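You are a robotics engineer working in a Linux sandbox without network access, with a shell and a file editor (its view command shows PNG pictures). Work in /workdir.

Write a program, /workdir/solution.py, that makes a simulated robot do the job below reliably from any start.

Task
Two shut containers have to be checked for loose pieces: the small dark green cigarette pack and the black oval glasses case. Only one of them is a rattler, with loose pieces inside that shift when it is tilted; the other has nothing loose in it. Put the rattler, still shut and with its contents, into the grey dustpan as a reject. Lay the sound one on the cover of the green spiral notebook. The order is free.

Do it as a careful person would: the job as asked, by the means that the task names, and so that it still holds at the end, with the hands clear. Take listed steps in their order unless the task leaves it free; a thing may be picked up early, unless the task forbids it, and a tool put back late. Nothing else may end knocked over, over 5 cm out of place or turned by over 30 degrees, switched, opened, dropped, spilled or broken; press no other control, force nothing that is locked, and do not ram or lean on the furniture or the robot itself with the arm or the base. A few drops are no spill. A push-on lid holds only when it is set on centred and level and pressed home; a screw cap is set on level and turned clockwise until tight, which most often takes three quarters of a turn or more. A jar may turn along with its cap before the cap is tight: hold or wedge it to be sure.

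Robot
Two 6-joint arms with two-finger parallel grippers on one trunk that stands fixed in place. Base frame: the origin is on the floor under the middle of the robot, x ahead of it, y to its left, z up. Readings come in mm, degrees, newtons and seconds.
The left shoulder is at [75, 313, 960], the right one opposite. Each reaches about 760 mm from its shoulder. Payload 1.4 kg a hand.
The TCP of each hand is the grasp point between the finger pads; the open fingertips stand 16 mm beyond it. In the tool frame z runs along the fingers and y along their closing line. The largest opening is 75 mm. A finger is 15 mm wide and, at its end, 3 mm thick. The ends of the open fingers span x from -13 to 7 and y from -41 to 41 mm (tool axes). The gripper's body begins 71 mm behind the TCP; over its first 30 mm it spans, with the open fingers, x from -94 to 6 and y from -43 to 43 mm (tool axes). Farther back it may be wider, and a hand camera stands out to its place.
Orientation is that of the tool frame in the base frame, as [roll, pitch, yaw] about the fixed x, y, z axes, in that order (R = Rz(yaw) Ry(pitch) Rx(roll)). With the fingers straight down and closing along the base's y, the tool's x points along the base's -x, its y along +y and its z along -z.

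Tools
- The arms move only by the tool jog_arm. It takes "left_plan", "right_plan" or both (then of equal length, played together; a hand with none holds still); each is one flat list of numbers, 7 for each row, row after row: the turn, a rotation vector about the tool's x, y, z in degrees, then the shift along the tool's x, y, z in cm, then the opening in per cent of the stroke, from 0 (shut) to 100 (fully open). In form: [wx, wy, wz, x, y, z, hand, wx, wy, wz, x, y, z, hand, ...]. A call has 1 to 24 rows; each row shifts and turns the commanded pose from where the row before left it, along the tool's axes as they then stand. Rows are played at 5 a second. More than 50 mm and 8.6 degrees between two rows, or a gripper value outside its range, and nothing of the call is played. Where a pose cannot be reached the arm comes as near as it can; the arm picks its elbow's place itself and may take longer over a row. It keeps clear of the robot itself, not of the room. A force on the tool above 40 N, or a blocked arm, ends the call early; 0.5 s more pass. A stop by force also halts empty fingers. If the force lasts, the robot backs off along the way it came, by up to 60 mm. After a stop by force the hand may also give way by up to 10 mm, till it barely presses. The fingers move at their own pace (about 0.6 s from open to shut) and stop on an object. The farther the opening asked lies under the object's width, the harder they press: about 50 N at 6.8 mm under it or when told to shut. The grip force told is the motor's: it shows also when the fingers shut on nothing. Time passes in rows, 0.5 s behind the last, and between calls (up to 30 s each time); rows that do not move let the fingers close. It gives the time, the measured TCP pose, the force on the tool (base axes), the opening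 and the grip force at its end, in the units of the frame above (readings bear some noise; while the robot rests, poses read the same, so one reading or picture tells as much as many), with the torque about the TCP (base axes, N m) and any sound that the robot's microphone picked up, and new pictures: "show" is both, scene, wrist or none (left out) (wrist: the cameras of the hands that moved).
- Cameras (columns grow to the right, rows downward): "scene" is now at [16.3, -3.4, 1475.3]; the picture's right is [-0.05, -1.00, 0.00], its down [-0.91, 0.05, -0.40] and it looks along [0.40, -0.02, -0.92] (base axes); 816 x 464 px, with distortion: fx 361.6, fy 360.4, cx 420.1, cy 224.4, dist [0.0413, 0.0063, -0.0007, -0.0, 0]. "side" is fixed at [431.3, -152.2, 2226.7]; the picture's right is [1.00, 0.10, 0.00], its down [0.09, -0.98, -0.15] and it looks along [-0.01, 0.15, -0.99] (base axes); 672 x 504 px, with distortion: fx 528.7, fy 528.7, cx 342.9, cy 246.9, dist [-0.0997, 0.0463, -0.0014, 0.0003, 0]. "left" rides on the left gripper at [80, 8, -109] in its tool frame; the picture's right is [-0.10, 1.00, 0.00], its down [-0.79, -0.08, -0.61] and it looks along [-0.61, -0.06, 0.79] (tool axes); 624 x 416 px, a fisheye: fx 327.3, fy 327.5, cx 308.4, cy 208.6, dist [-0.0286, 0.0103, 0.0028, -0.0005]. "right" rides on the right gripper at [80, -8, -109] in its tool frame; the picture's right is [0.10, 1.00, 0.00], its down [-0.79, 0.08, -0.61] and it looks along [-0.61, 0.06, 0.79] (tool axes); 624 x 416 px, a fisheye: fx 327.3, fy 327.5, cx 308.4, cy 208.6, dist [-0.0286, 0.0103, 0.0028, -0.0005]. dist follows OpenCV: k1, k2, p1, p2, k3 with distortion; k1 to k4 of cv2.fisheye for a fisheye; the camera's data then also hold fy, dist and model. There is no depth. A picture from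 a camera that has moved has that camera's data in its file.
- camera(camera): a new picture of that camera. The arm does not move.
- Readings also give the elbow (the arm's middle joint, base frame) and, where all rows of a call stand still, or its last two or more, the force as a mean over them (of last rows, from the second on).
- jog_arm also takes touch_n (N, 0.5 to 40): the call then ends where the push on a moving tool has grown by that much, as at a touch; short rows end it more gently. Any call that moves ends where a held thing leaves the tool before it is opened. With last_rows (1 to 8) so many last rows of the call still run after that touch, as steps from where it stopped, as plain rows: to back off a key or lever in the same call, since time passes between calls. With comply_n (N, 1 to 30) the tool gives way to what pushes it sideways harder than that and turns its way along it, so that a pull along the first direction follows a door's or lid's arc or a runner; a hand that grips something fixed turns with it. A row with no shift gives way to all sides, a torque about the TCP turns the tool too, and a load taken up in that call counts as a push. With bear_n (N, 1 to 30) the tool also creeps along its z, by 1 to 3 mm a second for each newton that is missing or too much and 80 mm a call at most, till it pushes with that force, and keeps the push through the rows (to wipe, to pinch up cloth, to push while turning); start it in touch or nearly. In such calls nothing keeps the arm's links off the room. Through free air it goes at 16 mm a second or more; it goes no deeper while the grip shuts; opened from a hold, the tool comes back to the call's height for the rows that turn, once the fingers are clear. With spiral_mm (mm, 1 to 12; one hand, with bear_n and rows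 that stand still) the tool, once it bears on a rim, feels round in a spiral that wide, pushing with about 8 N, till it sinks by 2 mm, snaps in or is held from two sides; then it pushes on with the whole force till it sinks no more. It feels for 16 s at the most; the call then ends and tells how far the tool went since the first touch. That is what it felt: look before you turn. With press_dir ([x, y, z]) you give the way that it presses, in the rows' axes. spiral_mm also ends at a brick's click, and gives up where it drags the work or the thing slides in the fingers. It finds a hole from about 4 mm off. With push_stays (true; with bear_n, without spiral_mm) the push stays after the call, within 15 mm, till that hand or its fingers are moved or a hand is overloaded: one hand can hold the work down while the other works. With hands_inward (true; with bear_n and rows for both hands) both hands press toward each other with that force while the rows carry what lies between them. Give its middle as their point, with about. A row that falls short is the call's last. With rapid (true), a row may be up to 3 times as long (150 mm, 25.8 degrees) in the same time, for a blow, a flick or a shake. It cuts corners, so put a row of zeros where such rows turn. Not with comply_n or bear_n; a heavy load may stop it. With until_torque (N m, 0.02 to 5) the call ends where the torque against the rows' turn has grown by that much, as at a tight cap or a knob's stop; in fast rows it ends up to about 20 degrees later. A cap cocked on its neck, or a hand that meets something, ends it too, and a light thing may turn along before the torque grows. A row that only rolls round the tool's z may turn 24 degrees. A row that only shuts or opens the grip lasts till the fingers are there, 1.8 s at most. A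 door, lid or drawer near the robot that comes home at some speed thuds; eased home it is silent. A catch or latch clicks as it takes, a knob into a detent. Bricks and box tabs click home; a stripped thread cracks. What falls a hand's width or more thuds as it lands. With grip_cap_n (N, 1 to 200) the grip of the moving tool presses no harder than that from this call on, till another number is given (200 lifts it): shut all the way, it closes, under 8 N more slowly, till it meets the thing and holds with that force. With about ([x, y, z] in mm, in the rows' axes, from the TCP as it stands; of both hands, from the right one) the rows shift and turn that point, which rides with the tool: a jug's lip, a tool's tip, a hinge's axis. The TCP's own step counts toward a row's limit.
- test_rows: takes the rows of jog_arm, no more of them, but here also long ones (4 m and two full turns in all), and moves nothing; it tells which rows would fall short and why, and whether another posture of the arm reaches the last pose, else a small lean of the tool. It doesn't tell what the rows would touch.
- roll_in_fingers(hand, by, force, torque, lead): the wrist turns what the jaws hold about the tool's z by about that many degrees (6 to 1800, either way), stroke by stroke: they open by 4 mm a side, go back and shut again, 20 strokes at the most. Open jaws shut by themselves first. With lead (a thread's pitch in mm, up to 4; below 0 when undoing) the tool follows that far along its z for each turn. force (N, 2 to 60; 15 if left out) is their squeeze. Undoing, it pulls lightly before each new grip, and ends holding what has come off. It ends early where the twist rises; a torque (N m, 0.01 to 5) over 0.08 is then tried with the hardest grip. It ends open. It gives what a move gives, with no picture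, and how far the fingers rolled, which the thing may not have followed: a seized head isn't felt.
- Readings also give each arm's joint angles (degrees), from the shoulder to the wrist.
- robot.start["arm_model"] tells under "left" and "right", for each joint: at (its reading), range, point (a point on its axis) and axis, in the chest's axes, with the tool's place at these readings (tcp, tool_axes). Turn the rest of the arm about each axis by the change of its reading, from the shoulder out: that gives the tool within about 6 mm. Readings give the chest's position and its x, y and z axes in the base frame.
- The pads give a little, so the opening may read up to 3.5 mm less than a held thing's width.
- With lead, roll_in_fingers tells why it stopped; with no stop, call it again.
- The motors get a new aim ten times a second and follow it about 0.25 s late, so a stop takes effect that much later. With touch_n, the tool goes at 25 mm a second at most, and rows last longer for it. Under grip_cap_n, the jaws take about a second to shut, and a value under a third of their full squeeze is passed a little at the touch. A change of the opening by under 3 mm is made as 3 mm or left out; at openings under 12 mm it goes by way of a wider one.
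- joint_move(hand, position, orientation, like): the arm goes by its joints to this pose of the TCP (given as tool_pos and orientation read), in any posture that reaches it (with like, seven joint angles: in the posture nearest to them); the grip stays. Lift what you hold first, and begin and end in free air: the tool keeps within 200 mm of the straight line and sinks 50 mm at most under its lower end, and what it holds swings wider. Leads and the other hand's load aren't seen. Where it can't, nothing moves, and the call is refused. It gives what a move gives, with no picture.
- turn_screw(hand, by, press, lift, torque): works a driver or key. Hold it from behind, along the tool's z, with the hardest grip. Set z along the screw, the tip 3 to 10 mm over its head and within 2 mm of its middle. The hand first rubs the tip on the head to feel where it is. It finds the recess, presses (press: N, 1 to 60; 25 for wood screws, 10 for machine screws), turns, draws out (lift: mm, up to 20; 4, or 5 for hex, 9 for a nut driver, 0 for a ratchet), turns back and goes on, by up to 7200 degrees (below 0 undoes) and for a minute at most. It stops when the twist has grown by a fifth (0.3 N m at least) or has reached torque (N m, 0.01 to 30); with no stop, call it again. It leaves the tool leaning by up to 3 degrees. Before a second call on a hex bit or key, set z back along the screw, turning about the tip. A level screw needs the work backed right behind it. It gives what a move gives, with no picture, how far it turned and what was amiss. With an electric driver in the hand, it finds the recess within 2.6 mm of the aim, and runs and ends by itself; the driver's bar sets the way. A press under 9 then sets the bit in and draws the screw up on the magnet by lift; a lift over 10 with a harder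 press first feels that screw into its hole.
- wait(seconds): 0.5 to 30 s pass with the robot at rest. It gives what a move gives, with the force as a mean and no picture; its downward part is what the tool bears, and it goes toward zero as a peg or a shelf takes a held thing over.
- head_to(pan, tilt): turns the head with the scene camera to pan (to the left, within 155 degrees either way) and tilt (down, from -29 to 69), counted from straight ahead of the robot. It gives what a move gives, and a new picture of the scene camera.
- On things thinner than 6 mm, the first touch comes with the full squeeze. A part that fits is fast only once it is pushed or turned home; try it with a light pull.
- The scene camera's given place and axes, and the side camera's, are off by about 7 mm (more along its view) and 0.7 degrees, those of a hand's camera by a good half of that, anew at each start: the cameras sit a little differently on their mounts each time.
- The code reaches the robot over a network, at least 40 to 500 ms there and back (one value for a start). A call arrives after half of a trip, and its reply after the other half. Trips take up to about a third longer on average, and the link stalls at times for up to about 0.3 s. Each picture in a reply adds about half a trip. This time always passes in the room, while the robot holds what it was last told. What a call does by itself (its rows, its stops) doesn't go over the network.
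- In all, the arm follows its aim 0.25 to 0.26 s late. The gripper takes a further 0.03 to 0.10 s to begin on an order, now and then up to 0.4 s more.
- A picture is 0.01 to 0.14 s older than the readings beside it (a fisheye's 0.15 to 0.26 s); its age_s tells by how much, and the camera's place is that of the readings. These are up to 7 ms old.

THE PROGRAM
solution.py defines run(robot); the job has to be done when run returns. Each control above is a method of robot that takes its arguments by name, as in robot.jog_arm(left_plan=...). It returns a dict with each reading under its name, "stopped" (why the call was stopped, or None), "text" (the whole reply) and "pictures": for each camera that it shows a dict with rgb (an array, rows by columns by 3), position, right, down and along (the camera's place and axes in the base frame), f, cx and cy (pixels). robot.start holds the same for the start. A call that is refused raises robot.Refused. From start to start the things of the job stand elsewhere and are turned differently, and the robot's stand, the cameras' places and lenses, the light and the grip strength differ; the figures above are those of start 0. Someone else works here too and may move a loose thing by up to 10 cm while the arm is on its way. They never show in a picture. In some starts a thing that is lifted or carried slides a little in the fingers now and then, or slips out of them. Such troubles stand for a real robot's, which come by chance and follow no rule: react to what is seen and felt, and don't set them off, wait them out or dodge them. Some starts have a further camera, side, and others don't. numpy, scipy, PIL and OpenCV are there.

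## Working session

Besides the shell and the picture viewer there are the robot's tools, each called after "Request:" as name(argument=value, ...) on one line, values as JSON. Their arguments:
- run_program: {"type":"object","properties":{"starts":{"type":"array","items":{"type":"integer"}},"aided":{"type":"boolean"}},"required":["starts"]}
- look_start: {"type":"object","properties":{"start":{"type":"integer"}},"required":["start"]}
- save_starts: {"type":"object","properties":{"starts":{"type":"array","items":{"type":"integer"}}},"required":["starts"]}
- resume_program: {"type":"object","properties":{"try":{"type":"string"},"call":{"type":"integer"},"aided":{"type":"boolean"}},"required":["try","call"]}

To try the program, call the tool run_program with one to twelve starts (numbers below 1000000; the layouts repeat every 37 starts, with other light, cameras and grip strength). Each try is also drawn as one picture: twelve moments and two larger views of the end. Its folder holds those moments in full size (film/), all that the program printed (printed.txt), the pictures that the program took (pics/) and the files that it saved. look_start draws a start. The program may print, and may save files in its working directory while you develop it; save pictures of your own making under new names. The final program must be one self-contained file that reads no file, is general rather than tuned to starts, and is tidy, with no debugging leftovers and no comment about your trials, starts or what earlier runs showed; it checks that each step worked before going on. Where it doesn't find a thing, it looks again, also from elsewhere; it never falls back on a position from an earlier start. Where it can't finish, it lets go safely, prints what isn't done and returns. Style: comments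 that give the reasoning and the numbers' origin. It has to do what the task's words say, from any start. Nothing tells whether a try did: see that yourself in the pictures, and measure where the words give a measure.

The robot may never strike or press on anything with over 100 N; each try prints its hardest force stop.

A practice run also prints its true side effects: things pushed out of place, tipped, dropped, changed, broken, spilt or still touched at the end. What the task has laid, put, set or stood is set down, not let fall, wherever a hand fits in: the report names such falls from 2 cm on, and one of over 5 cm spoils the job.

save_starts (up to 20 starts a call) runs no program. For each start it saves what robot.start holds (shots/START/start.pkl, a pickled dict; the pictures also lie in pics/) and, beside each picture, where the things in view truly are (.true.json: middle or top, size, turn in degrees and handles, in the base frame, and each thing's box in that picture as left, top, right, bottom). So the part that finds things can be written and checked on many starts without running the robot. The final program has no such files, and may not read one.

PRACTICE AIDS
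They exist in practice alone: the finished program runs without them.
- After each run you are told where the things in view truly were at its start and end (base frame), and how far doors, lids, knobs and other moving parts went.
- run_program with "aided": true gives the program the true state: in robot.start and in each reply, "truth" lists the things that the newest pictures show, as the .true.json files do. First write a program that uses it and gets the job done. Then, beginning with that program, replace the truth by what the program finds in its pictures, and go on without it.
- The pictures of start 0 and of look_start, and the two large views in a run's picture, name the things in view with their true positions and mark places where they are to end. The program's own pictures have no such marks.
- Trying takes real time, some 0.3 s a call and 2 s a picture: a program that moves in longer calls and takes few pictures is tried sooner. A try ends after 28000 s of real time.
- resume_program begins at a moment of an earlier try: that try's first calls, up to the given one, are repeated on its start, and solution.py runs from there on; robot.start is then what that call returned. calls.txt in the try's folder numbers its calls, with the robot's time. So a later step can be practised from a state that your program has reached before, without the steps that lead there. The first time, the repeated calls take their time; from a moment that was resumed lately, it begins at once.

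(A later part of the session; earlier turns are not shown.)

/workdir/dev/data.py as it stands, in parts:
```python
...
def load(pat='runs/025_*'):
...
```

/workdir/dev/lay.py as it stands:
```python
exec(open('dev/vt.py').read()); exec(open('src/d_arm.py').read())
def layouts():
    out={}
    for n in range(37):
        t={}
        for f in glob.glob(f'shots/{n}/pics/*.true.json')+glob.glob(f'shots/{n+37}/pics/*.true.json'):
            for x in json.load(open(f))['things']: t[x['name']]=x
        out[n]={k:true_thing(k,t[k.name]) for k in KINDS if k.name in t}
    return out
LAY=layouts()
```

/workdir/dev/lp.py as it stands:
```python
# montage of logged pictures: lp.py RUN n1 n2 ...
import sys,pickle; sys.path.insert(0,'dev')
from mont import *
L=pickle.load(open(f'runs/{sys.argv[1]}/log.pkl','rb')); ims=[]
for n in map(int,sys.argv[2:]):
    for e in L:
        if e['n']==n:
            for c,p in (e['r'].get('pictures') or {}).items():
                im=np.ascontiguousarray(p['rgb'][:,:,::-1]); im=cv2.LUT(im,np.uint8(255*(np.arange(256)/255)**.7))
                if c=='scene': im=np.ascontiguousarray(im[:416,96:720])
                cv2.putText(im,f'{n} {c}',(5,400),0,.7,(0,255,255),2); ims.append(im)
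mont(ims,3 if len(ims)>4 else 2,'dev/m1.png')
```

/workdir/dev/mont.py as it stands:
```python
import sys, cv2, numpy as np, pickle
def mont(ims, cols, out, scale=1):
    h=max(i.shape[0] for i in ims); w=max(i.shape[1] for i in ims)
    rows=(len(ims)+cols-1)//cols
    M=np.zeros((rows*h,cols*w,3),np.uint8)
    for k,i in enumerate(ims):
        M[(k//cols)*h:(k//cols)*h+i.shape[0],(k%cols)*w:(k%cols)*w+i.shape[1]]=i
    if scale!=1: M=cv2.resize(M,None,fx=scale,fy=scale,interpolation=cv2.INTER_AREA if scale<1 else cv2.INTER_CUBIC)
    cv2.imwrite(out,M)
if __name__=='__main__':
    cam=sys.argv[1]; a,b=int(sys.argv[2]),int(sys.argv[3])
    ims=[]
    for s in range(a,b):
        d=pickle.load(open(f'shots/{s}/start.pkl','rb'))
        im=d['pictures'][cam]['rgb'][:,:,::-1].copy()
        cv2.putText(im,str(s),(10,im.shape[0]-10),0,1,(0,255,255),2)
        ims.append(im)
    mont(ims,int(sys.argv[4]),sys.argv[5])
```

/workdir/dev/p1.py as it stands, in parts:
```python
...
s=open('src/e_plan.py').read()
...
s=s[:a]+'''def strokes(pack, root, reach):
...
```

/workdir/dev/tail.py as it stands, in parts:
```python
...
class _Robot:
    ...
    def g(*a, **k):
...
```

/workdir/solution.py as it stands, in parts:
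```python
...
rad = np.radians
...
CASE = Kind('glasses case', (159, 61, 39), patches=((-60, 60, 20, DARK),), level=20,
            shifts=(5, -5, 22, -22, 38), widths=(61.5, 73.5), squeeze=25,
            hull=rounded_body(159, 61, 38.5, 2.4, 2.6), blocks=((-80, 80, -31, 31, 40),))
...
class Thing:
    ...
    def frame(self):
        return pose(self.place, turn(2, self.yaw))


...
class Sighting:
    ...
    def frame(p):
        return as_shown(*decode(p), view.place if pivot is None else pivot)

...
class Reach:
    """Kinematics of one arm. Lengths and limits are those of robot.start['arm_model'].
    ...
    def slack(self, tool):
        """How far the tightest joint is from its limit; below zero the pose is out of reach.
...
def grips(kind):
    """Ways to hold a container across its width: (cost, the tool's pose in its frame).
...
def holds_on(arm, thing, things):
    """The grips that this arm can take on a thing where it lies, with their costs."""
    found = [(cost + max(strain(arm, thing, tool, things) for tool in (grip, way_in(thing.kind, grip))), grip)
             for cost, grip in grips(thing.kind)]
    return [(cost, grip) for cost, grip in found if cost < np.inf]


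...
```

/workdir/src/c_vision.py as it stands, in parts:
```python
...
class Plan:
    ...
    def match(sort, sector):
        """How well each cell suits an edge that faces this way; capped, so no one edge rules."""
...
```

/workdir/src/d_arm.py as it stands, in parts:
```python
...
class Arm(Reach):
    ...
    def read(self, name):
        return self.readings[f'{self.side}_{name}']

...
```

Request:
run_program(starts=[222,223,224,225,226,227,228,229,230,231,232,233], aided=true)

```text
start 222: the program ran to its end; ended at 148 s after 70 calls; force stops 0; side effects: glasses case was let fall 4 cm into its place; picture: runs/053_start222/film.png
truly, at the start (base frame, mm): cigarette pack middle [619.0, 269.0, 753.0], turned -146.0 degrees; dustpan middle [423.0, -243.0, 775.0], turned 80.0 degrees; glasses case middle [372.0, 119.0, 763.0], turned -6.0 degrees; notebook middle [658.0, 85.0, 749.0], turned -7.0 degrees; cigarette pack lid middle [642.0, 234.0, 756.0], turned to -0.0 degrees (shut 0.0, open 150.0)
truly, at the end (base frame, mm): cigarette pack middle [619.0, 269.0, 753.0], turned -146.0 degrees; dustpan middle [423.0, -243.0, 775.0], turned 80.0 degrees; glasses case middle [654.0, 106.0, 776.0], turned 33.0 degrees; notebook middle [658.0, 85.0, 749.0], turned -7.0 degrees
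truly, parts that move: cigarette pack lid turns from 0 (shut) to 150 (open) degrees: -0 at the start, -0 to -0 on the way, -0 at the end; cover of the yellow paperback book turns from 0 (shut) to 180 (open) degrees: -0 at the start, -0 to -0 on the way, -0 at the end; front half of the yellow paperback book turns from 0 (shut) to 180 (open) degrees: -0 at the start, -0 to -0 on the way, -0 at the end; cover of the blue paperback book turns from 0 (shut) to 180 (open) degrees: -0 at the start, -0 to -0 on the way, -0 at the end; front half of the blue paperback book turns from 0 (shut) to 180 (open) degrees: -0 at the start, -0 to -0 on the way, -0 at the end
Tilted the glasses case: nothing was heard or felt.
Looking again: left arm: the glasses case is no longer in the fingers.
Looking again: no arm can take the glasses case to the notebook.
Looking again: no arm can take the glasses case to the notebook.
Looking again: no arm can take the glasses case to the notebook.
Looking again: no arm can take the glasses case to the notebook.
Looking again: no arm can take the glasses case to the notebook.
Looking again: no arm can take the glasses case to the notebook.
Looking again: no arm can take the glasses case to the notebook.
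Looking again: no arm can take the glasses case to the notebook.
Looking again: no arm can take the glasses case to the notebook.
Not done: the glasses case has not been set down on the notebook.
Not done: the cigarette pack has not been checked and sorted.

start 223: the program ran to its end; ended at 188 s after 90 calls; force stops 0; side effects: none; picture: runs/053_start223/film.png
truly, at the start (base frame, mm): cigarette pack middle [776.0, 307.0, 753.0], turned -4.0 degrees; dustpan middle [437.0, -358.0, 775.0], turned 89.0 degrees; glasses case middle [374.0, 56.0, 763.0], turned -161.0 degrees; notebook middle [590.0, -35.0, 749.0], turned 85.0 degrees
truly, at the end (base frame, mm): cigarette pack middle [428.0, -298.0, 757.0], turned 76.0 degrees; dustpan middle [437.0, -358.0, 775.0], turned 89.0 degrees; glasses case middle [580.0, -37.0, 776.0], turned -177.0 degrees; notebook middle [590.0, -35.0, 749.0], turned 85.0 degrees; cigarette pack lid middle [387.0, -288.0, 760.0], turned to -0.0 degrees (shut 0.0, open 150.0)
truly, parts that move: cigarette pack lid turns from 0 (shut) to 150 (open) degrees: -0 at the start, -0 to -0 on the way, -0 at the end; cover of the white paperback book turns from 0 (shut) to 180 (open) degrees: -0 at the start, -0 to -0 on the way, -0 at the end; front half of the white paperback book turns from 0 (shut) to 180 (open) degrees: -0 at the start, -0 to -0 on the way, -0 at the end; cover of the pale pink paperback book turns from 0 (shut) to 180 (open) degrees: -0 at the start, -0 to -0 on the way, -0 at the end; front half of the pale pink paperback book turns from 0 (shut) to 180 (open) degrees: -0 at the start, -0 to -0 on the way, -0 at the end; cover of the black paperback book turns from 0 (shut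) to 180 (open) degrees: -0 at the start, -0 to -0 on the way, -0 at the end; front half of the black paperback book turns from 0 (shut) to 180 (open) degrees: -0 at the start, -0 to -0 on the way, -0 at the end; cover of the yellow paperback book turns from 0 (shut) to 180 (open) degrees: -0 at the start, -0 to -0 on the way, -0 at the end
Tilted the glasses case: nothing was heard or felt.
Tilted the cigarette pack: nothing was heard or felt.
No rattle was heard or felt in either; the cigarette pack is the reject by elimination.
Done: the glasses case lies on the notebook.
Done: the cigarette pack lies in the dustpan.

start 224: the program ran to its end; ended at 204 s after 92 calls; force stops 0; side effects: none; picture: runs/053_start224/film.png
truly, at the start (base frame, mm): cigarette pack middle [764.0, 179.0, 753.0], turned 44.0 degrees; dustpan middle [378.0, -444.0, 775.0], turned 103.0 degrees; glasses case middle [444.0, 170.0, 763.0], turned -158.0 degrees; notebook middle [530.0, 20.0, 749.0], turned 90.0 degrees; cover of the yellow paperback book middle [648.0, -162.0, 775.0], turned to -0.0 degrees (shut 0.0, open 180.0); front half of the yellow paperback book middle [648.0, -162.0, 772.0], turned to -0.0 degrees (shut 0.0, open 180.0); yellow paperback book middle [648.0, -162.0, 765.0], turned -94.0 degrees; cover of the blue paperback book middle [650.0, -165.0, 760.0], turned to -0.0 degrees (shut 0.0, open 180.0); front half of the blue paperback book middle [650.0, -165.0, 756.0], turned to -0.0 degrees (shut 0.0, open 180.0)
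truly, at the end (base frame, mm): cigarette pack middle [376.0, -402.0, 757.0], turned 89.0 degrees; dustpan middle [378.0, -444.0, 775.0], turned 103.0 degrees; glasses case middle [528.0, 32.0, 776.0], turned -178.0 degrees; notebook middle [530.0, 20.0, 749.0], turned 90.0 degrees; cigarette pack lid middle [334.0, -402.0, 760.0], turned to 0.0 degrees (shut 0.0, open 150.0)
truly, parts that move: cover of the yellow paperback book turns from 0 (shut) to 180 (open) degrees: -0 at the start, -0 to -0 on the way, -0 at the end; front half of the yellow paperback book turns from 0 (shut) to 180 (open) degrees: -0 at the start, -0 to -0 on the way, -0 at the end; cover of the blue paperback book turns from 0 (shut) to 180 (open) degrees: -0 at the start, -0 to -0 on the way, -0 at the end; front half of the blue paperback book turns from 0 (shut) to 180 (open) degrees: -0 at the start, -0 to -0 on the way, -0 at the end; cigarette pack lid turns from 0 (shut) to 150 (open) degrees: -0 at the start, -0 to -0 on the way, 0 at the end; cover of the white paperback book turns from 0 (shut) to 180 (open) degrees: -0 at the start, -0 to -0 on the way, -0 at the end; front half of the white paperback book turns from 0 (shut) to 180 (open) degrees: -0 at the start, -0 to -0 on the way, -0 at the end; cover of the pale pink paperback book turns from 0 (shut) to 180 (open) degrees: -0 at the start, -0 to -0 on the way, -0 at the end
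Looking again: the glasses case has been moved.
Tilted the glasses case: nothing was heard or felt.
Tilted the cigarette pack: nothing was heard or felt.
No rattle was heard or felt in either; the cigarette pack is the reject by elimination.
Done: the glasses case lies on the notebook.
Done: the cigarette pack lies in the dustpan.

start 225: the program ran to its end; ended at 173 s after 84 calls; force stops 0; side effects: none; picture: runs/053_start225/film.png
truly, at the start (base frame, mm): cigarette pack middle [749.0, 244.0, 753.0], turned 74.0 degrees; dustpan middle [430.0, -159.0, 775.0], turned -83.0 degrees; glasses case middle [355.0, 244.0, 763.0], turned 90.0 degrees; notebook middle [580.0, 120.0, 749.0], turned 90.0 degrees
truly, at the end (base frame, mm): cigarette pack middle [431.0, -207.0, 757.0], turned -67.0 degrees; dustpan middle [430.0, -159.0, 775.0], turned -83.0 degrees; glasses case middle [581.0, 111.0, 776.0], turned 161.0 degrees; notebook middle [580.0, 120.0, 749.0], turned 90.0 degrees
truly, parts that move: cigarette pack lid turns from 0 (shut) to 150 (open) degrees: -0 at the start, -0 to -0 on the way, -0 at the end; cover of the yellow paperback book turns from 0 (shut) to 180 (open) degrees: -0 at the start, -0 to -0 on the way, -0 at the end; front half of the yellow paperback book turns from 0 (shut) to 180 (open) degrees: -0 at the start, -0 to -0 on the way, -0 at the end; cover of the blue paperback book turns from 0 (shut) to 180 (open) degrees: -0 at the start, -0 to -0 on the way, -0 at the end; front half of the blue paperback book turns from 0 (shut) to 180 (open) degrees: -0 at the start, -0 to -0 on the way, -0 at the end; cover of the white paperback book turns from 0 (shut) to 180 (open) degrees: -0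 at the start, -0 to -0 on the way, -0 at the end; front half of the white paperback book turns from 0 (shut) to 180 (open) degrees: -0 at the start, -0 to -0 on the way, -0 at the end
Tilted the glasses case: nothing was heard or felt.
Tilted the cigarette pack: nothing was heard or felt.
No rattle was heard or felt in either; the cigarette pack is the reject by elimination.
Done: the glasses case lies on the notebook.
Done: the cigarette pack lies in the dustpan.

start 226: the program ran to its end; ended at 178 s after 86 calls; force stops 0; side effects: none; picture: runs/053_start226/film.png
truly, at the start (base frame, mm): cigarette pack middle [605.0, 359.0, 753.0], turned 8.0 degrees; dustpan middle [423.0, -318.0, 775.0], turned 90.0 degrees; glasses case middle [423.0, 198.0, 763.0], turned 177.0 degrees; notebook middle [530.0, 70.0, 749.0], turned 90.0 degrees; cover of the yellow paperback book middle [648.0, -112.0, 775.0], turned to -0.0 degrees (shut 0.0, open 180.0); front half of the yellow paperback book middle [648.0, -112.0, 772.0], turned to -0.0 degrees (shut 0.0, open 180.0)
truly, at the end (base frame, mm): cigarette pack middle [438.0, -276.0, 757.0], turned 79.0 degrees; dustpan middle [423.0, -318.0, 775.0], turned 90.0 degrees; glasses case middle [528.0, 82.0, 776.0], turned 178.0 degrees; notebook middle [530.0, 70.0, 749.0], turned 90.0 degrees
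truly, parts that move: cover of the yellow paperback book turns from 0 (shut) to 180 (open) degrees: -0 at the start, -0 to -0 on the way, -0 at the end; front half of the yellow paperback book turns from 0 (shut) to 180 (open) degrees: -0 at the start, -0 to -0 on the way, -0 at the end; cigarette pack lid turns from 0 (shut) to 150 (open) degrees: -0 at the start, -0 to -0 on the way, 0 at the end; cover of the blue paperback book turns from 0 (shut) to 180 (open) degrees: -0 at the start, -0 to -0 on the way, -0 at the end; front half of the blue paperback book turns from 0 (shut) to 180 (open) degrees: -0 at the start, -0 to -0 on the way, -0 at the end; cover of the pale pink paperback book turns from 0 (shut) to 180 (open) degrees: -0 at the start, -0 to -0 on the way, -0 at the end; front half of the pale pink paperback book turns from 0 (shut) to 180 (open) degrees: -0 at the start, -0 to -0 on the way, -0 at the end; cover of the white paperback book turns from 0 (shut) to 180 (open) degrees: -0 at the start, -0 to -0 on the way, -0 at the end
Looking again: the glasses case has been moved.
Tilted the glasses case: nothing was heard or felt.
Tilted the cigarette pack: nothing was heard or felt.
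No rattle was heard or felt in either; the cigarette pack is the reject by elimination.
Done: the glasses case lies on the notebook.
Done: the cigarette pack lies in the dustpan.

start 227: the program ran to its end; ended at 141 s after 74 calls; force stops 0; side effects: none; picture: runs/053_start227/film.png
truly, at the start (base frame, mm): cigarette pack middle [613.0, 287.0, 753.0], turned -107.0 degrees; dustpan middle [423.0, -318.0, 775.0], turned 90.0 degrees; glasses case middle [321.0, 196.0, 763.0], turned -15.0 degrees; notebook middle [530.0, 70.0, 749.0], turned 90.0 degrees; cover of the yellow paperback book middle [648.0, -112.0, 775.0], turned to -0.0 degrees (shut 0.0, open 180.0); front half of the yellow paperback book middle [648.0, -112.0, 772.0], turned to -0.0 degrees (shut 0.0, open 180.0); yellow paperback book middle [648.0, -112.0, 765.0], turned -94.0 degrees; cover of the blue paperback book middle [650.0, -115.0, 760.0], turned to -0.0 degrees (shut 0.0, open 180.0); front half of the blue paperback book middle [650.0, -115.0, 756.0], turned to -0.0 degrees (shut 0.0, open 180.0); blue paperback book middle [650.0, -115.0, 747.0], turned -86.0 degrees
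truly, at the end (base frame, mm): cigarette pack middle [412.0, -262.0, 757.0], turned -104.0 degrees; dustpan middle [423.0, -318.0, 775.0], turned 90.0 degrees; glasses case middle [519.0, 66.0, 776.0], turned -7.0 degrees; notebook middle [530.0, 70.0, 749.0], turned 90.0 degrees
truly, parts that move: cover of the yellow paperback book turns from 0 (shut) to 180 (open) degrees: -0 at the start, -0 to -0 on the way, -0 at the end; front half of the yellow paperback book turns from 0 (shut) to 180 (open) degrees: -0 at the start, -0 to -0 on the way, -0 at the end; cover of the blue paperback book turns from 0 (shut) to 180 (open) degrees: -0 at the start, -0 to -0 on the way, -0 at the end; front half of the blue paperback book turns from 0 (shut) to 180 (open) degrees: -0 at the start, -0 to -0 on the way, -0 at the end; cigarette pack lid turns from 0 (shut) to 150 (open) degrees: -0 at the start, -0 to -0 on the way, -0 at the end; cover of the pale pink paperback book turns from 0 (shut) to 180 (open) degrees: -0 at the start, -0 to -0 on the way, -0 at the end; front half of the pale pink paperback book turns from 0 (shut) to 180 (open) degrees: -0 at the start, -0 to -0 on the way, -0 at the end; cover of the white paperback book turns from 0 (shut) to 180 (open) degrees: -0 at the start, -0 to -0 on the way, -0 at the end
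Tilted the glasses case: nothing was heard or felt.
Tilted the cigarette pack: nothing was heard or felt.
No rattle was heard or felt in either; the cigarette pack is the reject by elimination.
Done: the glasses case lies on the notebook.
Done: the cigarette pack lies in the dustpan.

start 228: the program ran to its end; ended at 167 s after 77 calls; force stops 0; side effects: none; picture: runs/053_start228/film.png
truly, at the start (base frame, mm): cigarette pack middle [637.0, 470.0, 753.0], turned 130.0 degrees; dustpan middle [406.0, -320.0, 775.0], turned 85.0 degrees; glasses case middle [347.0, 321.0, 763.0], turned -93.0 degrees; notebook middle [623.0, 89.0, 749.0], turned -108.0 degrees
truly, at the end (base frame, mm): cigarette pack middle [416.0, -278.0, 757.0], turned 70.0 degrees; dustpan middle [406.0, -320.0, 775.0], turned 85.0 degrees; glasses case middle [618.0, 94.0, 776.0], turned -21.0 degrees; notebook middle [623.0, 89.0, 749.0], turned -108.0 degrees; cigarette pack lid middle [376.0, -264.0, 760.0], turned to 0.0 degrees (shut 0.0, open 150.0)
truly, parts that move: cigarette pack lid turns from 0 (shut) to 150 (open) degrees: -0 at the start, -0 to -0 on the way, 0 at the end; cover of the yellow paperback book turns from 0 (shut) to 180 (open) degrees: -0 at the start, -0 to -0 on the way, -0 at the end; front half of the yellow paperback book turns from 0 (shut) to 180 (open) degrees: -0 at the start, -0 to -0 on the way, -0 at the end; cover of the blue paperback book turns from 0 (shut) to 180 (open) degrees: -0 at the start, -0 to -0 on the way, -0 at the end; front half of the blue paperback book turns from 0 (shut) to 180 (open) degrees: -0 at the start, -0 to -0 on the way, -0 at the end; cover of the pale pink paperback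 book turns from 0 (shut) to 180 (open) degrees: -0 at the start, -0 to -0 on the way, -0 at the end; front half of the pale pink paperback book turns from 0 (shut) to 180 (open) degrees: -0 at the start, -0 to -0 on the way, -0 at the end; cover of the black paperback book turns from 0 (shut) to 180 (open) degrees: -0 at the start, -0 to -0 on the way, -0 at the end
Looking again: the glasses case has been moved.
Tilted the glasses case: nothing was heard or felt.
Tilted the cigarette pack: nothing was heard or felt.
No rattle was heard or felt in either; the cigarette pack is the reject by elimination.
Done: the glasses case lies on the notebook.
Done: the cigarette pack lies in the dustpan.

start 229: the program ran to its end; ended at 182 s after 83 calls; force stops 0; side effects: none; picture: runs/053_start229/film.png
truly, at the start (base frame, mm): cigarette pack middle [673.0, 261.0, 753.0], turned -12.0 degrees; dustpan middle [423.0, -368.0, 775.0], turned 90.0 degrees; glasses case middle [320.0, 246.0, 763.0], turned -37.0 degrees; notebook middle [568.0, 15.0, 749.0], turned -88.0 degrees
truly, at the end (base frame, mm): cigarette pack middle [420.0, -311.0, 757.0], turned -107.0 degrees; dustpan middle [423.0, -368.0, 775.0], turned 90.0 degrees; glasses case middle [562.0, 28.0, 776.0], turned -2.0 degrees; notebook middle [568.0, 15.0, 749.0], turned -88.0 degrees
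truly, parts that move: cigarette pack lid turns from 0 (shut) to 150 (open) degrees: -0 at the start, -0 to -0 on the way, 0 at the end; cover of the white paperback book turns from 0 (shut) to 180 (open) degrees: -0 at the start, -0 to -0 on the way, -0 at the end; front half of the white paperback book turns from 0 (shut) to 180 (open) degrees: -0 at the start, -0 to -0 on the way, -0 at the end; cover of the pale pink paperback book turns from 0 (shut) to 180 (open) degrees: -0 at the start, -0 to -0 on the way, -0 at the end; front half of the pale pink paperback book turns from 0 (shut) to 180 (open) degrees: -0 at the start, -0 to -0 on the way, -0 at the end; cover of the yellow paperback book turns from 0 (shut) to 180 (open) degrees: -0 at the start, -0 to -0 on the way, -0 at the end; front half of the yellow paperback book turns from 0 (shut) to 180 (open) degrees: -0 at the start, -0 to -0 on the way, -0 at the end; cover of the blue paperback book turns from 0 (shut) to 180 (open) degrees: -0 at the start, -0 to -0 on the way, -0 at the end
Tilted the glasses case: nothing was heard or felt.
Tilted the cigarette pack: nothing was heard or felt.
No rattle was heard or felt in either; the cigarette pack is the reject by elimination.
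Done: the glasses case lies on the notebook.
Done: the cigarette pack lies in the dustpan.

start 230: the program ran to its end; ended at 198 s after 90 calls; force stops 0; side effects: none; picture: runs/053_start230/film.png
truly, at the start (base frame, mm): cigarette pack middle [710.0, 407.0, 753.0], turned -135.0 degrees; dustpan middle [378.0, -343.0, 775.0], turned 88.0 degrees; glasses case middle [318.0, 340.0, 763.0], turned -83.0 degrees; notebook middle [498.0, 77.0, 749.0], turned 82.0 degrees; cover of the yellow paperback book middle [648.0, -112.0, 775.0], turned to -0.0 degrees (shut 0.0, open 180.0); front half of the yellow paperback book middle [648.0, -112.0, 772.0], turned to -0.0 degrees (shut 0.0, open 180.0); yellow paperback book middle [648.0, -112.0, 765.0], turned -94.0 degrees
truly, at the end (base frame, mm): cigarette pack middle [379.0, -295.0, 757.0], turned -106.0 degrees; dustpan middle [378.0, -343.0, 775.0], turned 88.0 degrees; glasses case middle [489.0, 83.0, 776.0], turned 178.0 degrees; notebook middle [498.0, 77.0, 749.0], turned 82.0 degrees; cigarette pack lid middle [419.0, -307.0, 760.0], turned to -0.0 degrees (shut 0.0, open 150.0)
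truly, parts that move: cover of the yellow paperback book turns from 0 (shut) to 180 (open) degrees: -0 at the start, -0 to -0 on the way, -0 at the end; front half of the yellow paperback book turns from 0 (shut) to 180 (open) degrees: -0 at the start, -0 to -0 on the way, -0 at the end; cigarette pack lid turns from 0 (shut) to 150 (open) degrees: -0 at the start, -0 to -0 on the way, -0 at the end; cover of the white paperback book turns from 0 (shut) to 180 (open) degrees: -0 at the start, -0 to -0 on the way, -0 at the end; front half of the white paperback book turns from 0 (shut) to 180 (open) degrees: -0 at the start, -0 to -0 on the way, -0 at the end; cover of the pale pink paperback book turns from 0 (shut) to 180 (open) degrees: -0 at the start, -0 to -0 on the way, -0 at the end; front half of the pale pink paperback book turns from 0 (shut) to 180 (open) degrees: -0 at the start, -0 to -0 on the way, -0 at the end; cover of the black paperback book turns from 0 (shut) to 180 (open) degrees: -0 at the start, -0 to -0 on the way, -0 at the end
Tilted the glasses case: nothing was heard or felt.
Tilted the cigarette pack: nothing was heard or felt.
Looking again: right arm: the cigarette pack is no longer in the fingers.
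No rattle was heard or felt in either; the cigarette pack is the reject by elimination.
Done: the glasses case lies on the notebook.
Done: the cigarette pack lies in the dustpan.

start 231: the program ran to its end; ended at 191 s after 90 calls; force stops 0; side effects: none; picture: runs/053_start231/film.png
truly, at the start (base frame, mm): cigarette pack middle [762.0, 202.0, 753.0], turned -61.0 degrees; dustpan middle [473.0, -318.0, 775.0], turned 90.0 degrees; glasses case middle [418.0, 340.0, 763.0], turned -34.0 degrees; notebook middle [466.0, 34.0, 749.0], turned -28.0 degrees
truly, at the end (base frame, mm): cigarette pack middle [480.0, -274.0, 757.0], turned 74.0 degrees; dustpan middle [473.0, -318.0, 775.0], turned 90.0 degrees; glasses case middle [469.0, 37.0, 776.0], turned -114.0 degrees; notebook middle [466.0, 34.0, 749.0], turned -28.0 degrees
truly, parts that move: cigarette pack lid turns from 0 (shut) to 150 (open) degrees: -0 at the start, -0 to 0.1 on the way, -0 at the end; cover of the yellow paperback book turns from 0 (shut) to 180 (open) degrees: -0 at the start, -0 to -0 on the way, -0 at the end; front half of the yellow paperback book turns from 0 (shut) to 180 (open) degrees: -0 at the start, -0 to -0 on the way, -0 at the end; cover of the blue paperback book turns from 0 (shut) to 180 (open) degrees: -0 at the start, -0 to -0 on the way, -0 at the end; front half of the blue paperback book turns from 0 (shut) to 180 (open) degrees: -0 at the start, -0 to -0 on the way, -0 at the end; cover of the white paperback book turns from 0 (shut) to 180 (open) degrees: -0 at the start, -0 to -0 on the way, -0 at the end; front half of the white paperback book turns from 0 (shut) to 180 (open) degrees: -0 at the start, -0 to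 -0 on the way, -0 at the end; cover of the pale pink paperback book turns from 0 (shut) to 180 (open) degrees: -0 at the start, -0 to -0 on the way, -0 at the end
Tilted the glasses case: nothing was heard or felt.
Tilted the cigarette pack: nothing was heard or felt.
No rattle was heard or felt in either; the cigarette pack is the reject by elimination.
Done: the glasses case lies on the notebook.
Done: the cigarette pack lies in the dustpan.

start 232: the program ran to its end; ended at 154 s after 74 calls; force stops 0; side effects: none; picture: runs/053_start232/film.png
truly, at the start (base frame, mm): cigarette pack middle [682.0, 322.0, 753.0], turned -87.0 degrees; dustpan middle [423.0, -318.0, 775.0], turned 90.0 degrees; glasses case middle [333.0, 218.0, 763.0], turned -60.0 degrees; notebook middle [573.0, 88.0, 749.0], turned -83.0 degrees; cover of the yellow paperback book middle [648.0, -112.0, 775.0], turned to -0.0 degrees (shut 0.0, open 180.0); front half of the yellow paperback book middle [648.0, -112.0, 772.0], turned to -0.0 degrees (shut 0.0, open 180.0); yellow paperback book middle [648.0, -112.0, 765.0], turned -94.0 degrees; cover of the blue paperback book middle [650.0, -115.0, 760.0], turned to -0.0 degrees (shut 0.0, open 180.0)
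truly, at the end (base frame, mm): cigarette pack middle [412.0, -267.0, 757.0], turned -101.0 degrees; dustpan middle [423.0, -318.0, 775.0], turned 90.0 degrees; glasses case middle [568.0, 88.0, 776.0], turned 3.0 degrees; notebook middle [573.0, 88.0, 749.0], turned -83.0 degrees
truly, parts that move: cover of the yellow paperback book turns from 0 (shut) to 180 (open) degrees: -0 at the start, -0 to -0 on the way, -0 at the end; front half of the yellow paperback book turns from 0 (shut) to 180 (open) degrees: -0 at the start, -0 to -0 on the way, -0 at the end; cover of the blue paperback book turns from 0 (shut) to 180 (open) degrees: -0 at the start, -0 to -0 on the way, -0 at the end; cigarette pack lid turns from 0 (shut) to 150 (open) degrees: -0 at the start, -0 to 0.7 on the way, -0 at the end; front half of the blue paperback book turns from 0 (shut) to 180 (open) degrees: -0 at the start, -0 to -0 on the way, -0 at the end; cover of the pale pink paperback book turns from 0 (shut) to 180 (open) degrees: -0 at the start, -0 to -0 on the way, -0 at the end; front half of the pale pink paperback book turns from 0 (shut) to 180 (open) degrees: -0 at the start, -0 to -0 on the way, -0 at the end; cover of the white paperback book turns from 0 (shut) to 180 (open) degrees: -0 at the start, -0 to -0 on the way, -0 at the end
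Tilted the glasses case: nothing was heard or felt.
Tilted the cigarette pack: nothing was heard or felt.
No rattle was heard or felt in either; the cigarette pack is the reject by elimination.
Done: the glasses case lies on the notebook.
Done: the cigarette pack lies in the dustpan.

start 233: the program ran to its end; ended at 147 s after 76 calls; force stops 0; side effects: none; picture: runs/053_start233/film.png
truly, at the start (base frame, mm): cigarette pack middle [624.0, 376.0, 753.0], turned 51.0 degrees; dustpan middle [447.0, -309.0, 775.0], turned 86.0 degrees; glasses case middle [399.0, 320.0, 763.0], turned 62.0 degrees; notebook middle [464.0, 74.0, 749.0], turned -164.0 degrees
truly, at the end (base frame, mm): cigarette pack middle [458.0, -275.0, 757.0], turned 72.0 degrees; dustpan middle [447.0, -309.0, 775.0], turned 86.0 degrees; glasses case middle [467.0, 83.0, 776.0], turned -77.0 degrees; notebook middle [464.0, 74.0, 749.0], turned -164.0 degrees
truly, parts that move: cigarette pack lid turns from 0 (shut) to 150 (open) degrees: -0 at the start, -0 to -0 on the way, -0 at the end; cover of the yellow paperback book turns from 0 (shut) to 180 (open) degrees: -0 at the start, -0 to -0 on the way, -0 at the end; front half of the yellow paperback book turns from 0 (shut) to 180 (open) degrees: -0 at the start, -0 to -0 on the way, -0 at the end; cover of the blue paperback book turns from 0 (shut) to 180 (open) degrees: -0 at the start, -0 to -0 on the way, -0 at the end; front half of the blue paperback book turns from 0 (shut) to 180 (open) degrees: -0 at the start, -0 to -0 on the way, -0 at the end; cover of the pale pink paperback book turns from 0 (shut) to 180 (open) degrees: -0 at the start, -0 to -0 on the way, -0 at the end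; front half of the pale pink paperback book turns from 0 (shut) to 180 (open) degrees: -0 at the start, -0 to -0 on the way, -0 at the end; cover of the black paperback book turns from 0 (shut) to 180 (open) degrees: -0 at the start, -0 to -0 on the way, -0 at the end
Looking again: the glasses case has been moved.
Tilted the glasses case: nothing was heard or felt.
Tilted the cigarette pack: nothing was heard or felt.
No rattle was heard or felt in either; the cigarette pack is the reject by elimination.
Done: the glasses case lies on the notebook.
Done: the cigarette pack lies in the dustpan.
```

```bash
cd /workdir; grep -v "see notebook\|see dustpan\|see pack\|strap" runs/053_start222/trace.txt | cut -c1-130 | sed -n 3,52p; sed -n 1,12p dev/t22.py
```

```text
2 r t5.1 n10 at[146 -566 1004] err[-1 1 1] e88 F[-2 6 -4] w75.0 g0   
   see case [371 125 743] 173  q0.99 s1.00 [0.0 0.0] TRUE [372 119 763] -6.0 t1
   plan left lean 40 shift 5 case [663 134 756] 172
== pick_up case [371 125 743] 173
4 l t14.9 n11 at[333 128 834] err[-0 -1 -2] e144 F[1 -1 1] w75.0 g0 T[372 119 763] t1  
   see case [369 104 750] 172  q0.91 s1.00 [2.5 1.9] TRUE [372 119 763] -6.0 t1
5 l t16.5 n4 at[370 101 815] err[-3 0 -0] e139 F[-3 2 2] w75.0 g0 T[372 119 763] t1  
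   see case [371 106 752] 172  q0.76 s0.81 [0.5 0.9] TRUE [372 119 763] -6.0 t1
6 l t18.0 n3 at[398 96 794] err[-1 -1 2] e132 F[-4 4 3] w75.0 g0 T[373 119 763] t1  
   see case [381 105 750] 169  q0.70 s0.78 [0.4 0.4] TRUE [373 119 763] -9.0 t1
7 l t20.1 n6 at[421 92 768] err[-4 -1 9] e128 F[-8 4 8] w74.8 g0 T[373 120 763] t1  
8 l t20.8 n1 at[421 93 770] err[-4 -1 -2] e127 F[-5 2 1] w75.0 g0 T[373 120 763] t1  
9 l t22.4 n5 at[388 102 770] err[-1 1 -4] e135 F[5 -2 -4] w75.0 g0 T[373 120 763] t1  
10 l t23.8 n3 at[388 102 770] err[-1 1 -4] e135 F[2 -2 0] w67.2 g24 T[373 121 763] t1  
11 l t25.6 n4 at[384 105 861] err[-5 4 -8] e129 F[2 -0 -0] w67.3 g24 T[372 123 840] t28  
12 l t27.6 n6 at[573 111 845] err[-4 1 -0] e82 F[-6 2 0] w67.3 g24 T[557 120 825] t29  
   held [-7.3 2.3 16.6] 0 TRUE dz 39 t29
14 l t34.4 n28 at[573 112 845] err[-4 1 0] e81 F[-6 3 -0] w67.3 g24 T[557 122 825] t28  
   held [-7.3 2.3 16.6] 0 TRUE dz 40 t28
15 l t38.9 n19 at[573 115 845] err[-4 4 0] e81 F[-6 3 -0] w66.8 g22 T[557 126 826] t29  
   check [-0.010] 0 True
16 l t41.5 n10 at[659 112 856] err[-5 2 -4] e34 F[-14 5 -3] w66.8 g21 T[637 122 833] t28  
   held [-7.3 2.3 16.6] 1 TRUE dz 42 t28
   goals moved False
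18 l t43.0 n3 at[675 107 814] err[2 -1 8] e37 F[10 -4 1] w66.8 g21 T[652 117 794] t19  
   goals moved False
== lower case [661 113 763] 172
20 l t43.9 n1 at[669 108 802] err[4 -2 4] e38 F[13 -4 -0] w66.6 g24 T[645 119 785] t11  
21 l t44.6 n1 at[667 109 791] err[3 -2 3] e40 F[12 -4 0] w66.4 g24 T[643 120 779] t9  
22 l t45.5 n1 at[668 108 790] err[4 -3 11] e40 F[0 0 3] w66.3 g23 T[644 120 779] t9  
23 l t46.3 n1 at[669 109 790] err[5 -3 19] e40 F[1 0 4] w66.3 g23 T[645 119 779] t9  
24 l t47.2 n2 at[665 110 796] err[-1 -0 1] e38 F[-12 4 0] w66.3 g23 T[640 121 785] t9  
  -> 9.85
25 l t48.2 n2 at[668 109 802] err[2 -1 7] e37 F[-9 3 1] w75.0 g0 T[638 120 776] t0  
26 l t50.0 n6 at[637 119 888] err[2 -1 -6] e47 F[12 -4 0] w75.0 g0 T[636 123 776] t1  
== survey
27 l t53.9 n17 at[147 570 1004] err[0 3 -0] e87 F[3 7 3] w75.0 g0 T[636 123 776] t1  
   see case [646 129 743] 164  q0.89 s1.00 [0.0 0.0] TRUE [636 123 776] -15.0 t1
   plan left lean 40 shift 5 case [659 98 763] 172
== pick_up case [633 106 763] 164
29 l t63.1 n14 at[516 139 863] err[4 -2 6] e106 F[-1 1 2] w75.0 g0 T[636 123 776] t1  
   see case [652 109 752] 163  q0.79 s1.00 [0.9 4.3] TRUE [636 123 776] -15.0 t1
30 l t64.9 n5 at[562 129 809] err[-3 -1 2] e99 F[-5 2 1] w75.0 g0 T[636 123 776] t1  
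   see case [649 119 759] 168  q0.50 s1.00 [0.1 0.9] TRUE [636 123 776] -15.0 t1
31 l t66.3 n3 at[591 126 802] err[1 -2 5] e87 F[-6 2 1] w75.0 g0 T[636 123 776] t1  
   see case [637 117 767] 162  q0.80 s0.97 [1.7 1.9] TRUE [636 123 776] -15.0 t1
32 l t67.7 n3 at[596 125 783] err[3 -3 10] e87 F[-6 1 2] w75.0 g0 T[636 123 776] t1  
33 l t68.4 n1 at[596 125 784] err[3 -3 1] e87 F[-2 -0 0] w75.0 g0 T[636 123 776] t1  
34 l t70.0 n5 at[628 116 791] err[1 -1 6] e72 F[-8 2 1] w75.0 g0 T[637 122 776] t1  
35 l t70.8 n1 at[628 116 784] err[1 -1 6] e72 F[-3 0 2] w75.0 g0 T[637 122 776] t1  
# offline: plans for all layouts with a fake robot
import sys,pickle,time; sys.path.insert(0,'dev')
exec(open('dev/lay.py').read())
for f in 'e_plan f_hand g_job'.split(): exec(open(f'src/{f}.py').read())
np.set_printoptions(precision=0,suppress=True,linewidth=200)
def gd(g): return 'l%.0f s%.0f'%(np.degrees(np.arccos(-g[2,2])),np.hypot(g[0,3],g[1,3]))
class R: pass
SV=pickle.load(open('dev/surveys.pkl','rb'))
for n in (map(int,sys.argv[1:]) if sys.argv[1:] else range(37)):
    r=R(); r.start=pickle.load(open(f'shots/{n}/start.pkl','rb')); J=Job(r); J.things=dict(LAY[n]); J.ground=[t.place for t in J.things.values()]
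    v=View(SV.get(n,r.start['pictures']['scene'])); out=[]; t0=time.process_time()
    for it in range(9):
```

```bash
cd /workdir && grep -v "see notebook\|see dustpan\|see pack\|strap" runs/053_start222/trace.txt | cut -c1-150 | sed -n 53,70p; python dev/lp.py 053_start222 6 12 16 31
```

```text
36 l t72.3 n3 at[628 116 784] err[1 -0 6] e72 F[-6 1 1] w69.4 g22 T[637 122 776] t1  
37 l t74.2 n4 at[622 118 859] err[-5 1 -14] e65 F[3 -2 -2] w69.3 g23 T[630 124 848] t3  
38 l t76.2 n7 at[670 116 848] err[-2 2 -0] e40 F[-12 5 -3] w69.3 g23 T[677 125 838] t1  
   held [7.6 2.8 18.0] 0 TRUE dz 30 t1
   goals moved False
40 l t77.6 n3 at[673 114 794] err[-1 2 3] e47 F[7 -2 -0] w69.3 g23 T[681 124 784] t0  
   goals moved False
== lower case [680 116 752] 172
42 l t78.6 n1 at[672 115 785] err[-2 2 3] e48 F[2 -0 0] w69.3 g23 T[679 124 776] t0  
43 l t79.4 n1 at[676 114 784] err[2 1 11] e47 F[-14 4 2] w69.3 g23 T[684 123 776] t0  
44 l t80.2 n1 at[678 113 784] err[5 0 19] e47 F[-10 3 4] w69.3 g23 T[686 122 776] t1  
45 l t81.1 n2 at[678 113 788] err[-2 2 -0] e42 F[-13 5 1] w69.3 g23 T[684 123 779] t3  
  -> 14.14
46 l t82.1 n2 at[680 113 790] err[-0 2 1] e42 F[-4 1 0] w75.0 g0 T[683 123 776] t0  
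47 l t83.9 n6 at[658 120 880] err[1 2 -9] e46 F[3 0 -2] w75.0 g0 T[683 123 776] t0  
== survey
48 l t88.4 n19 at[146 568 1000] err[-1 1 -3] e89 F[1 2 1] w75.0 g0 T[683 123 776] t0  
   see case [693 128 743] 173  q0.91 s1.00 [0.0 0.0] TRUE [683 123 776] -7.0 t0
```

View /workdir/dev/m1.png

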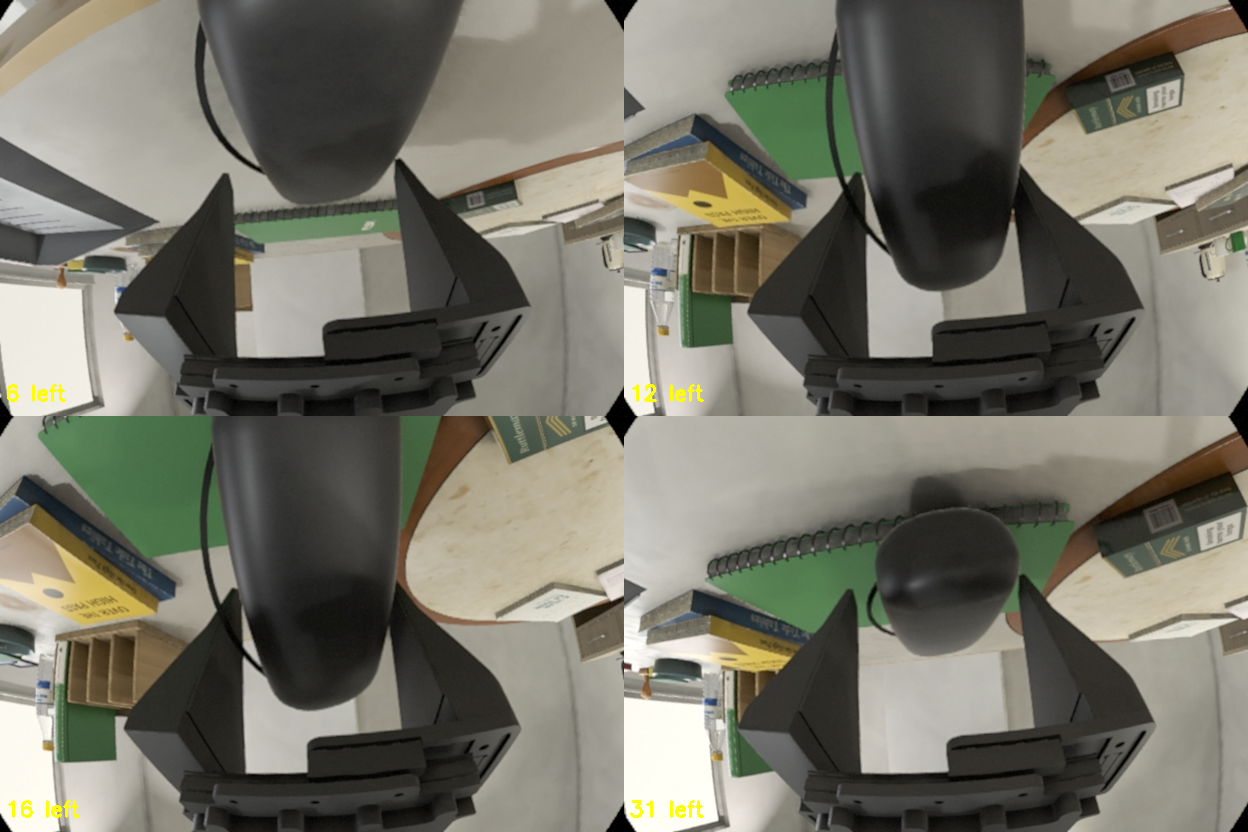

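```bash
cd /workdir && cat > dev/t51.py <<'P'
import glob,re,sys,numpy as np
rows=[]
for f in sorted(f for a in sys.argv[1:] for f in glob.glob('runs/'+a+'/trace.txt')):
    L=open(f).read().split('\n')
    for i,l in enumerate(L):
        if l.startswith('== pick_up case'):
            pl=L[i-1]; S=[]; G=None; T=None
            for m in L[i+1:i+45]:
                if m.startswith('==') or m.startswith('!!'): break
                r=re.match(r'\s+see case \[(.*?)\] (\S+)\s+q(\S+) s(\S+)',m)
                if r: S.append((np.array(r[1].split(),float),float(r[2]),float(r[3]),float(r[4])))
                r=re.match(r'\d+ \w t\S+ n\d+ at\[(.*?)\].* w(\S+) g(\S+) T\[(.*?)\] t(\S+)',m)
                if r and float(r[3])>10 and len(S)==3:
                    if G is None: G=np.array(r[1].split(),float); w=float(r[2])
                    else: T=float(r[5]); break
            if T is None: continue
            y=np.radians(S[2][1]); u=np.array([np.cos(y),np.sin(y),0]); 
            if u@(S[2][0]-[60,300,0])<0: u=-u
            print(f.split('/')[1],' '.join(pl.split()[2:6]),'grip-look',[int((G-s[0])@u) for s in S],'z',[int(s[0][2]-G[2]+16.5) for s in S],'s',S[1][3],S[2][3],'w',w,'tilt',T)
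P
python dev/t51.py '048*' '049*' '053*' | sed 's/_start/ /;s/lean /l/;s/ shift / s/'; grep "see notebook" runs/053_start222/trace.txt | head -1 | cut -c1-100; grep "see case" runs/053_start222/trace.txt | tail -2 | cut -c1-110; grep -B7 "no longer" runs/053_start222/trace.txt | cut -c1-120;  grep -B9 "== recover" runs/053_start222/trace.txt | head -10 | cut -c1-120
```

```text
048 149 l35 s5 grip-look [10, 8, 10] z [-4, -6, -4] s 0.77 0.73 w 68.1 tilt 2.0
048 152 l20 s5 grip-look [2, 2, 1] z [-5, -7, -8] s 1.0 1.0 w 69.2 tilt 8.0
048 153 l10 s5 grip-look [10, 7, 5] z [-4, -2, -2] s 0.7 0.73 w 69.5 tilt 1.0
048 160 l20 s5 grip-look [-1, -2, -3] z [-11, -8, -6] s 1.0 1.0 w 70.5 tilt 14.0
048 163 l28 s5 grip-look [-10, -6, -4] z [-7, -9, -7] s 1.0 0.94 w 69.7 tilt 1.0
048 164 l28 s5 grip-look [10, 12, 12] z [-6, -6, -5] s 0.75 0.75 w 69.0 tilt 2.0
048 165 l20 s5 grip-look [4, 6, 5] z [-9, -6, -5] s 0.68 0.71 w 68.5 tilt 1.0
048 173 l20 s5 grip-look [-3, -4, -4] z [-3, -4, -2] s 1.0 1.0 w 69.6 tilt 1.0
048 177 l40 s5 grip-look [-12, -7, -4] z [-11, -5, -4] s 1.0 0.95 w 70.3 tilt 2.0
048 178 l20 s5 grip-look [0, -2, -1] z [-7, -8, -4] s 1.0 1.0 w 69.2 tilt 2.0
048 182 l20 s5 grip-look [-5, -7, -7] z [-9, -8, -6] s 1.0 1.0 w 71.3 tilt 1.0
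048 183 l35 s5 grip-look [-9, -8, -6] z [-11, -8, -7] s 1.0 0.96 w 69.9 tilt 0.0
049 148 l40 s5 grip-look [10, 8, 8] z [-2, -1, -1] s 0.87 0.76 w 68.6 tilt 15.0
049 148 l45 s5 grip-look [2, 0, -4] z [-5, -5, -5] s 1.0 1.0 w 71.0 tilt 16.0
049 148 l20 s5 grip-look [-4, -3, -2] z [-13, -9, -7] s 1.0 0.97 w 70.7 tilt 14.0
049 160 l20 s5 grip-look [-3, -5, -4] z [-13, -14, -11] s 1.0 1.0 w 69.9 tilt 1.0
049 160 l20 s5 grip-look [-3, -6, -3] z [-6, -6, -4] s 1.0 0.98 w 69.0 tilt 2.0
049 160 l20 s5 grip-look [-4, -4, -3] z [-8, -7, -5] s 1.0 0.99 w 69.3 tilt 1.0
049 164 l28 s5 grip-look [10, 9, 11] z [-8, -5, -5] s 0.76 0.75 w 69.0 tilt 1.0
049 164 l45 s38 grip-look [40, 42, 36] z [-8, -5, -7] s 1.0 1.0 w 66.6 tilt 2.0
049 175 l20 s5 grip-look [-5, -2, -1] z [-4, -4, -2] s 1.0 1.0 w 69.6 tilt 2.0
049 175 l20 s5 grip-look [5, 4, 6] z [-8, -7, -5] s 0.69 0.73 w 70.1 tilt 14.0
053 222 l40 s5 grip-look [19, 17, 7] z [-3, -1, -3] s 0.81 0.78 w 67.2 tilt 28.0
053 222 l40 s5 grip-look [-24, -19, -8] z [-15, -8, 0] s 1.0 0.97 w 69.4 tilt 3.0
053 223 l35 s5 grip-look [9, 11, 12] z [-6, -6, -7] s 0.73 0.72 w 67.9 tilt 2.0
053 224 l20 s5 grip-look [-1, -2, -2] z [-7, -7, -4] s 1.0 0.97 w 69.1 tilt 1.0
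053 225 l20 s5 grip-look [-6, -5, -5] z [-15, -10, -11] s 1.0 1.0 w 71.8 tilt 1.0
053 226 l20 s5 grip-look [2, 1, 1] z [-11, -8, -9] s 1.0 0.96 w 68.8 tilt 1.0
053 227 l20 s5 grip-look [11, 9, 12] z [-7, -8, -7] s 0.73 0.66 w 69.6 tilt 3.0
053 228 l35 s5 grip-look [10, 9, 9] z [-4, -2, -2] s 0.73 0.71 w 69.7 tilt 14.0
053 229 l28 s5 grip-look [0, 3, 6] z [-3, -3, -3] s 0.71 0.73 w 69.2 tilt 3.0
053 230 l20 s5 grip-look [7, 9, 6] z [-5, -5, -5] s 0.68 0.71 w 68.4 tilt 1.0
053 231 l20 s5 grip-look [-3, -1, -2] z [-5, -4, -5] s 1.0 1.0 w 70.2 tilt 3.0
053 232 l28 s5 grip-look [-4, -4, -4] z [-1, -2, -1] s 1.0 1.0 w 68.9 tilt 2.0
053 233 l20 s5 grip-look [0, -4, -3] z [-12, -9, -6] s 1.0 1.0 w 69.2 tilt 2.0
   see notebook [657 89 743] 82  q1.00 s1.00 [0.0 0.0] TRUE [658 85 749] -7.0 t0
   see case [664 111 743] 34  q0.99 s1.00 [0.0 0.0] TRUE [654 106 776] 33.0 t15
   see case [664 111 743] 34  q0.98 s1.00 [0.0 0.0] TRUE [654 106 776] 33.0 t15
53 l t101.3 n1 at[620 123 807] err[4 -4 7] e85 F[1 -1 1] w75.0 g0 T[683 123 776] t0  
54 l t102.7 n4 at[635 121 784] err[2 -3 10] e79 F[-11 3 4] w75.0 g0 T[683 123 776] t0  
55 l t103.5 n1 at[635 121 785] err[2 -3 2] e79 F[-1 0 -0] w75.0 g0 T[683 123 776] t0  
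56 l t104.7 n3 at[656 118 790] err[-0 -2 6] e69 F[-10 2 2] w75.0 g0 T[685 122 776] t1  
57 l t105.4 n1 at[655 119 784] err[-1 -1 5] e69 F[-8 2 2] w75.0 g0 T[685 122 776] t1  
58 l t106.8 n3 at[656 118 784] err[-0 -2 6] e69 F[-1 -0 2] w67.3 g24 T[686 120 776] t1  
60 l t110.3 n4 at[652 120 862] err[-3 2 -4] e63 F[-11 4 0] w7.7 g0 T[654 106 776] t15  
!! pick_up left arm: the glasses case is no longer in the fingers
   strap 0.97
53 l t101.3 n1 at[620 123 807] err[4 -4 7] e85 F[1 -1 1] w75.0 g0 T[683 123 776] t0  
54 l t102.7 n4 at[635 121 784] err[2 -3 10] e79 F[-11 3 4] w75.0 g0 T[683 123 776] t0  
55 l t103.5 n1 at[635 121 785] err[2 -3 2] e79 F[-1 0 -0] w75.0 g0 T[683 123 776] t0  
56 l t104.7 n3 at[656 118 790] err[-0 -2 6] e69 F[-10 2 2] w75.0 g0 T[685 122 776] t1  
57 l t105.4 n1 at[655 119 784] err[-1 -1 5] e69 F[-8 2 2] w75.0 g0 T[685 122 776] t1  
58 l t106.8 n3 at[656 118 784] err[-0 -2 6] e69 F[-1 -0 2] w67.3 g24 T[686 120 776] t1  
60 l t110.3 n4 at[652 120 862] err[-3 2 -4] e63 F[-11 4 0] w7.7 g0 T[654 106 776] t15  
!! pick_up left arm: the glasses case is no longer in the fingers
== recover
```

```bash
cd /workdir && cat > dev/t52.py <<'P'
import sys,pickle; sys.path.insert(0,'.')
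from solution import *
L=pickle.load(open('runs/053_start222/log.pkl','rb'))
off=[e['offset'] for e in L if e.get('side')=='left'][-1]; print(off)
a=Reach('left')
for o in (off,0*off):
  for yaw in (34,50,70):
    t=Thing(CASE,np.array([652,109,756.])+o,rad(yaw))
    H=holds_on(a,t,[]); print(yaw,[(round(c,1),round(np.degrees(np.arccos(-g[2,2]))),round(g[0,3])) for c,g in sorted(H,key=lambda x:x[0])][:5], round(np.degrees(max(a.slack(t.frame@g) for c,g in grips(CASE))),1))
P
python dev/t52.py
```

```text
[  4.74867763 -13.13786984   7.69884331]
34 [] -10.9
50 [] -18.2
70 [] -18.2
34 [(np.float64(13.2), 45, -38)] 7.4
50 [] -18.2
70 [] -18.2
```

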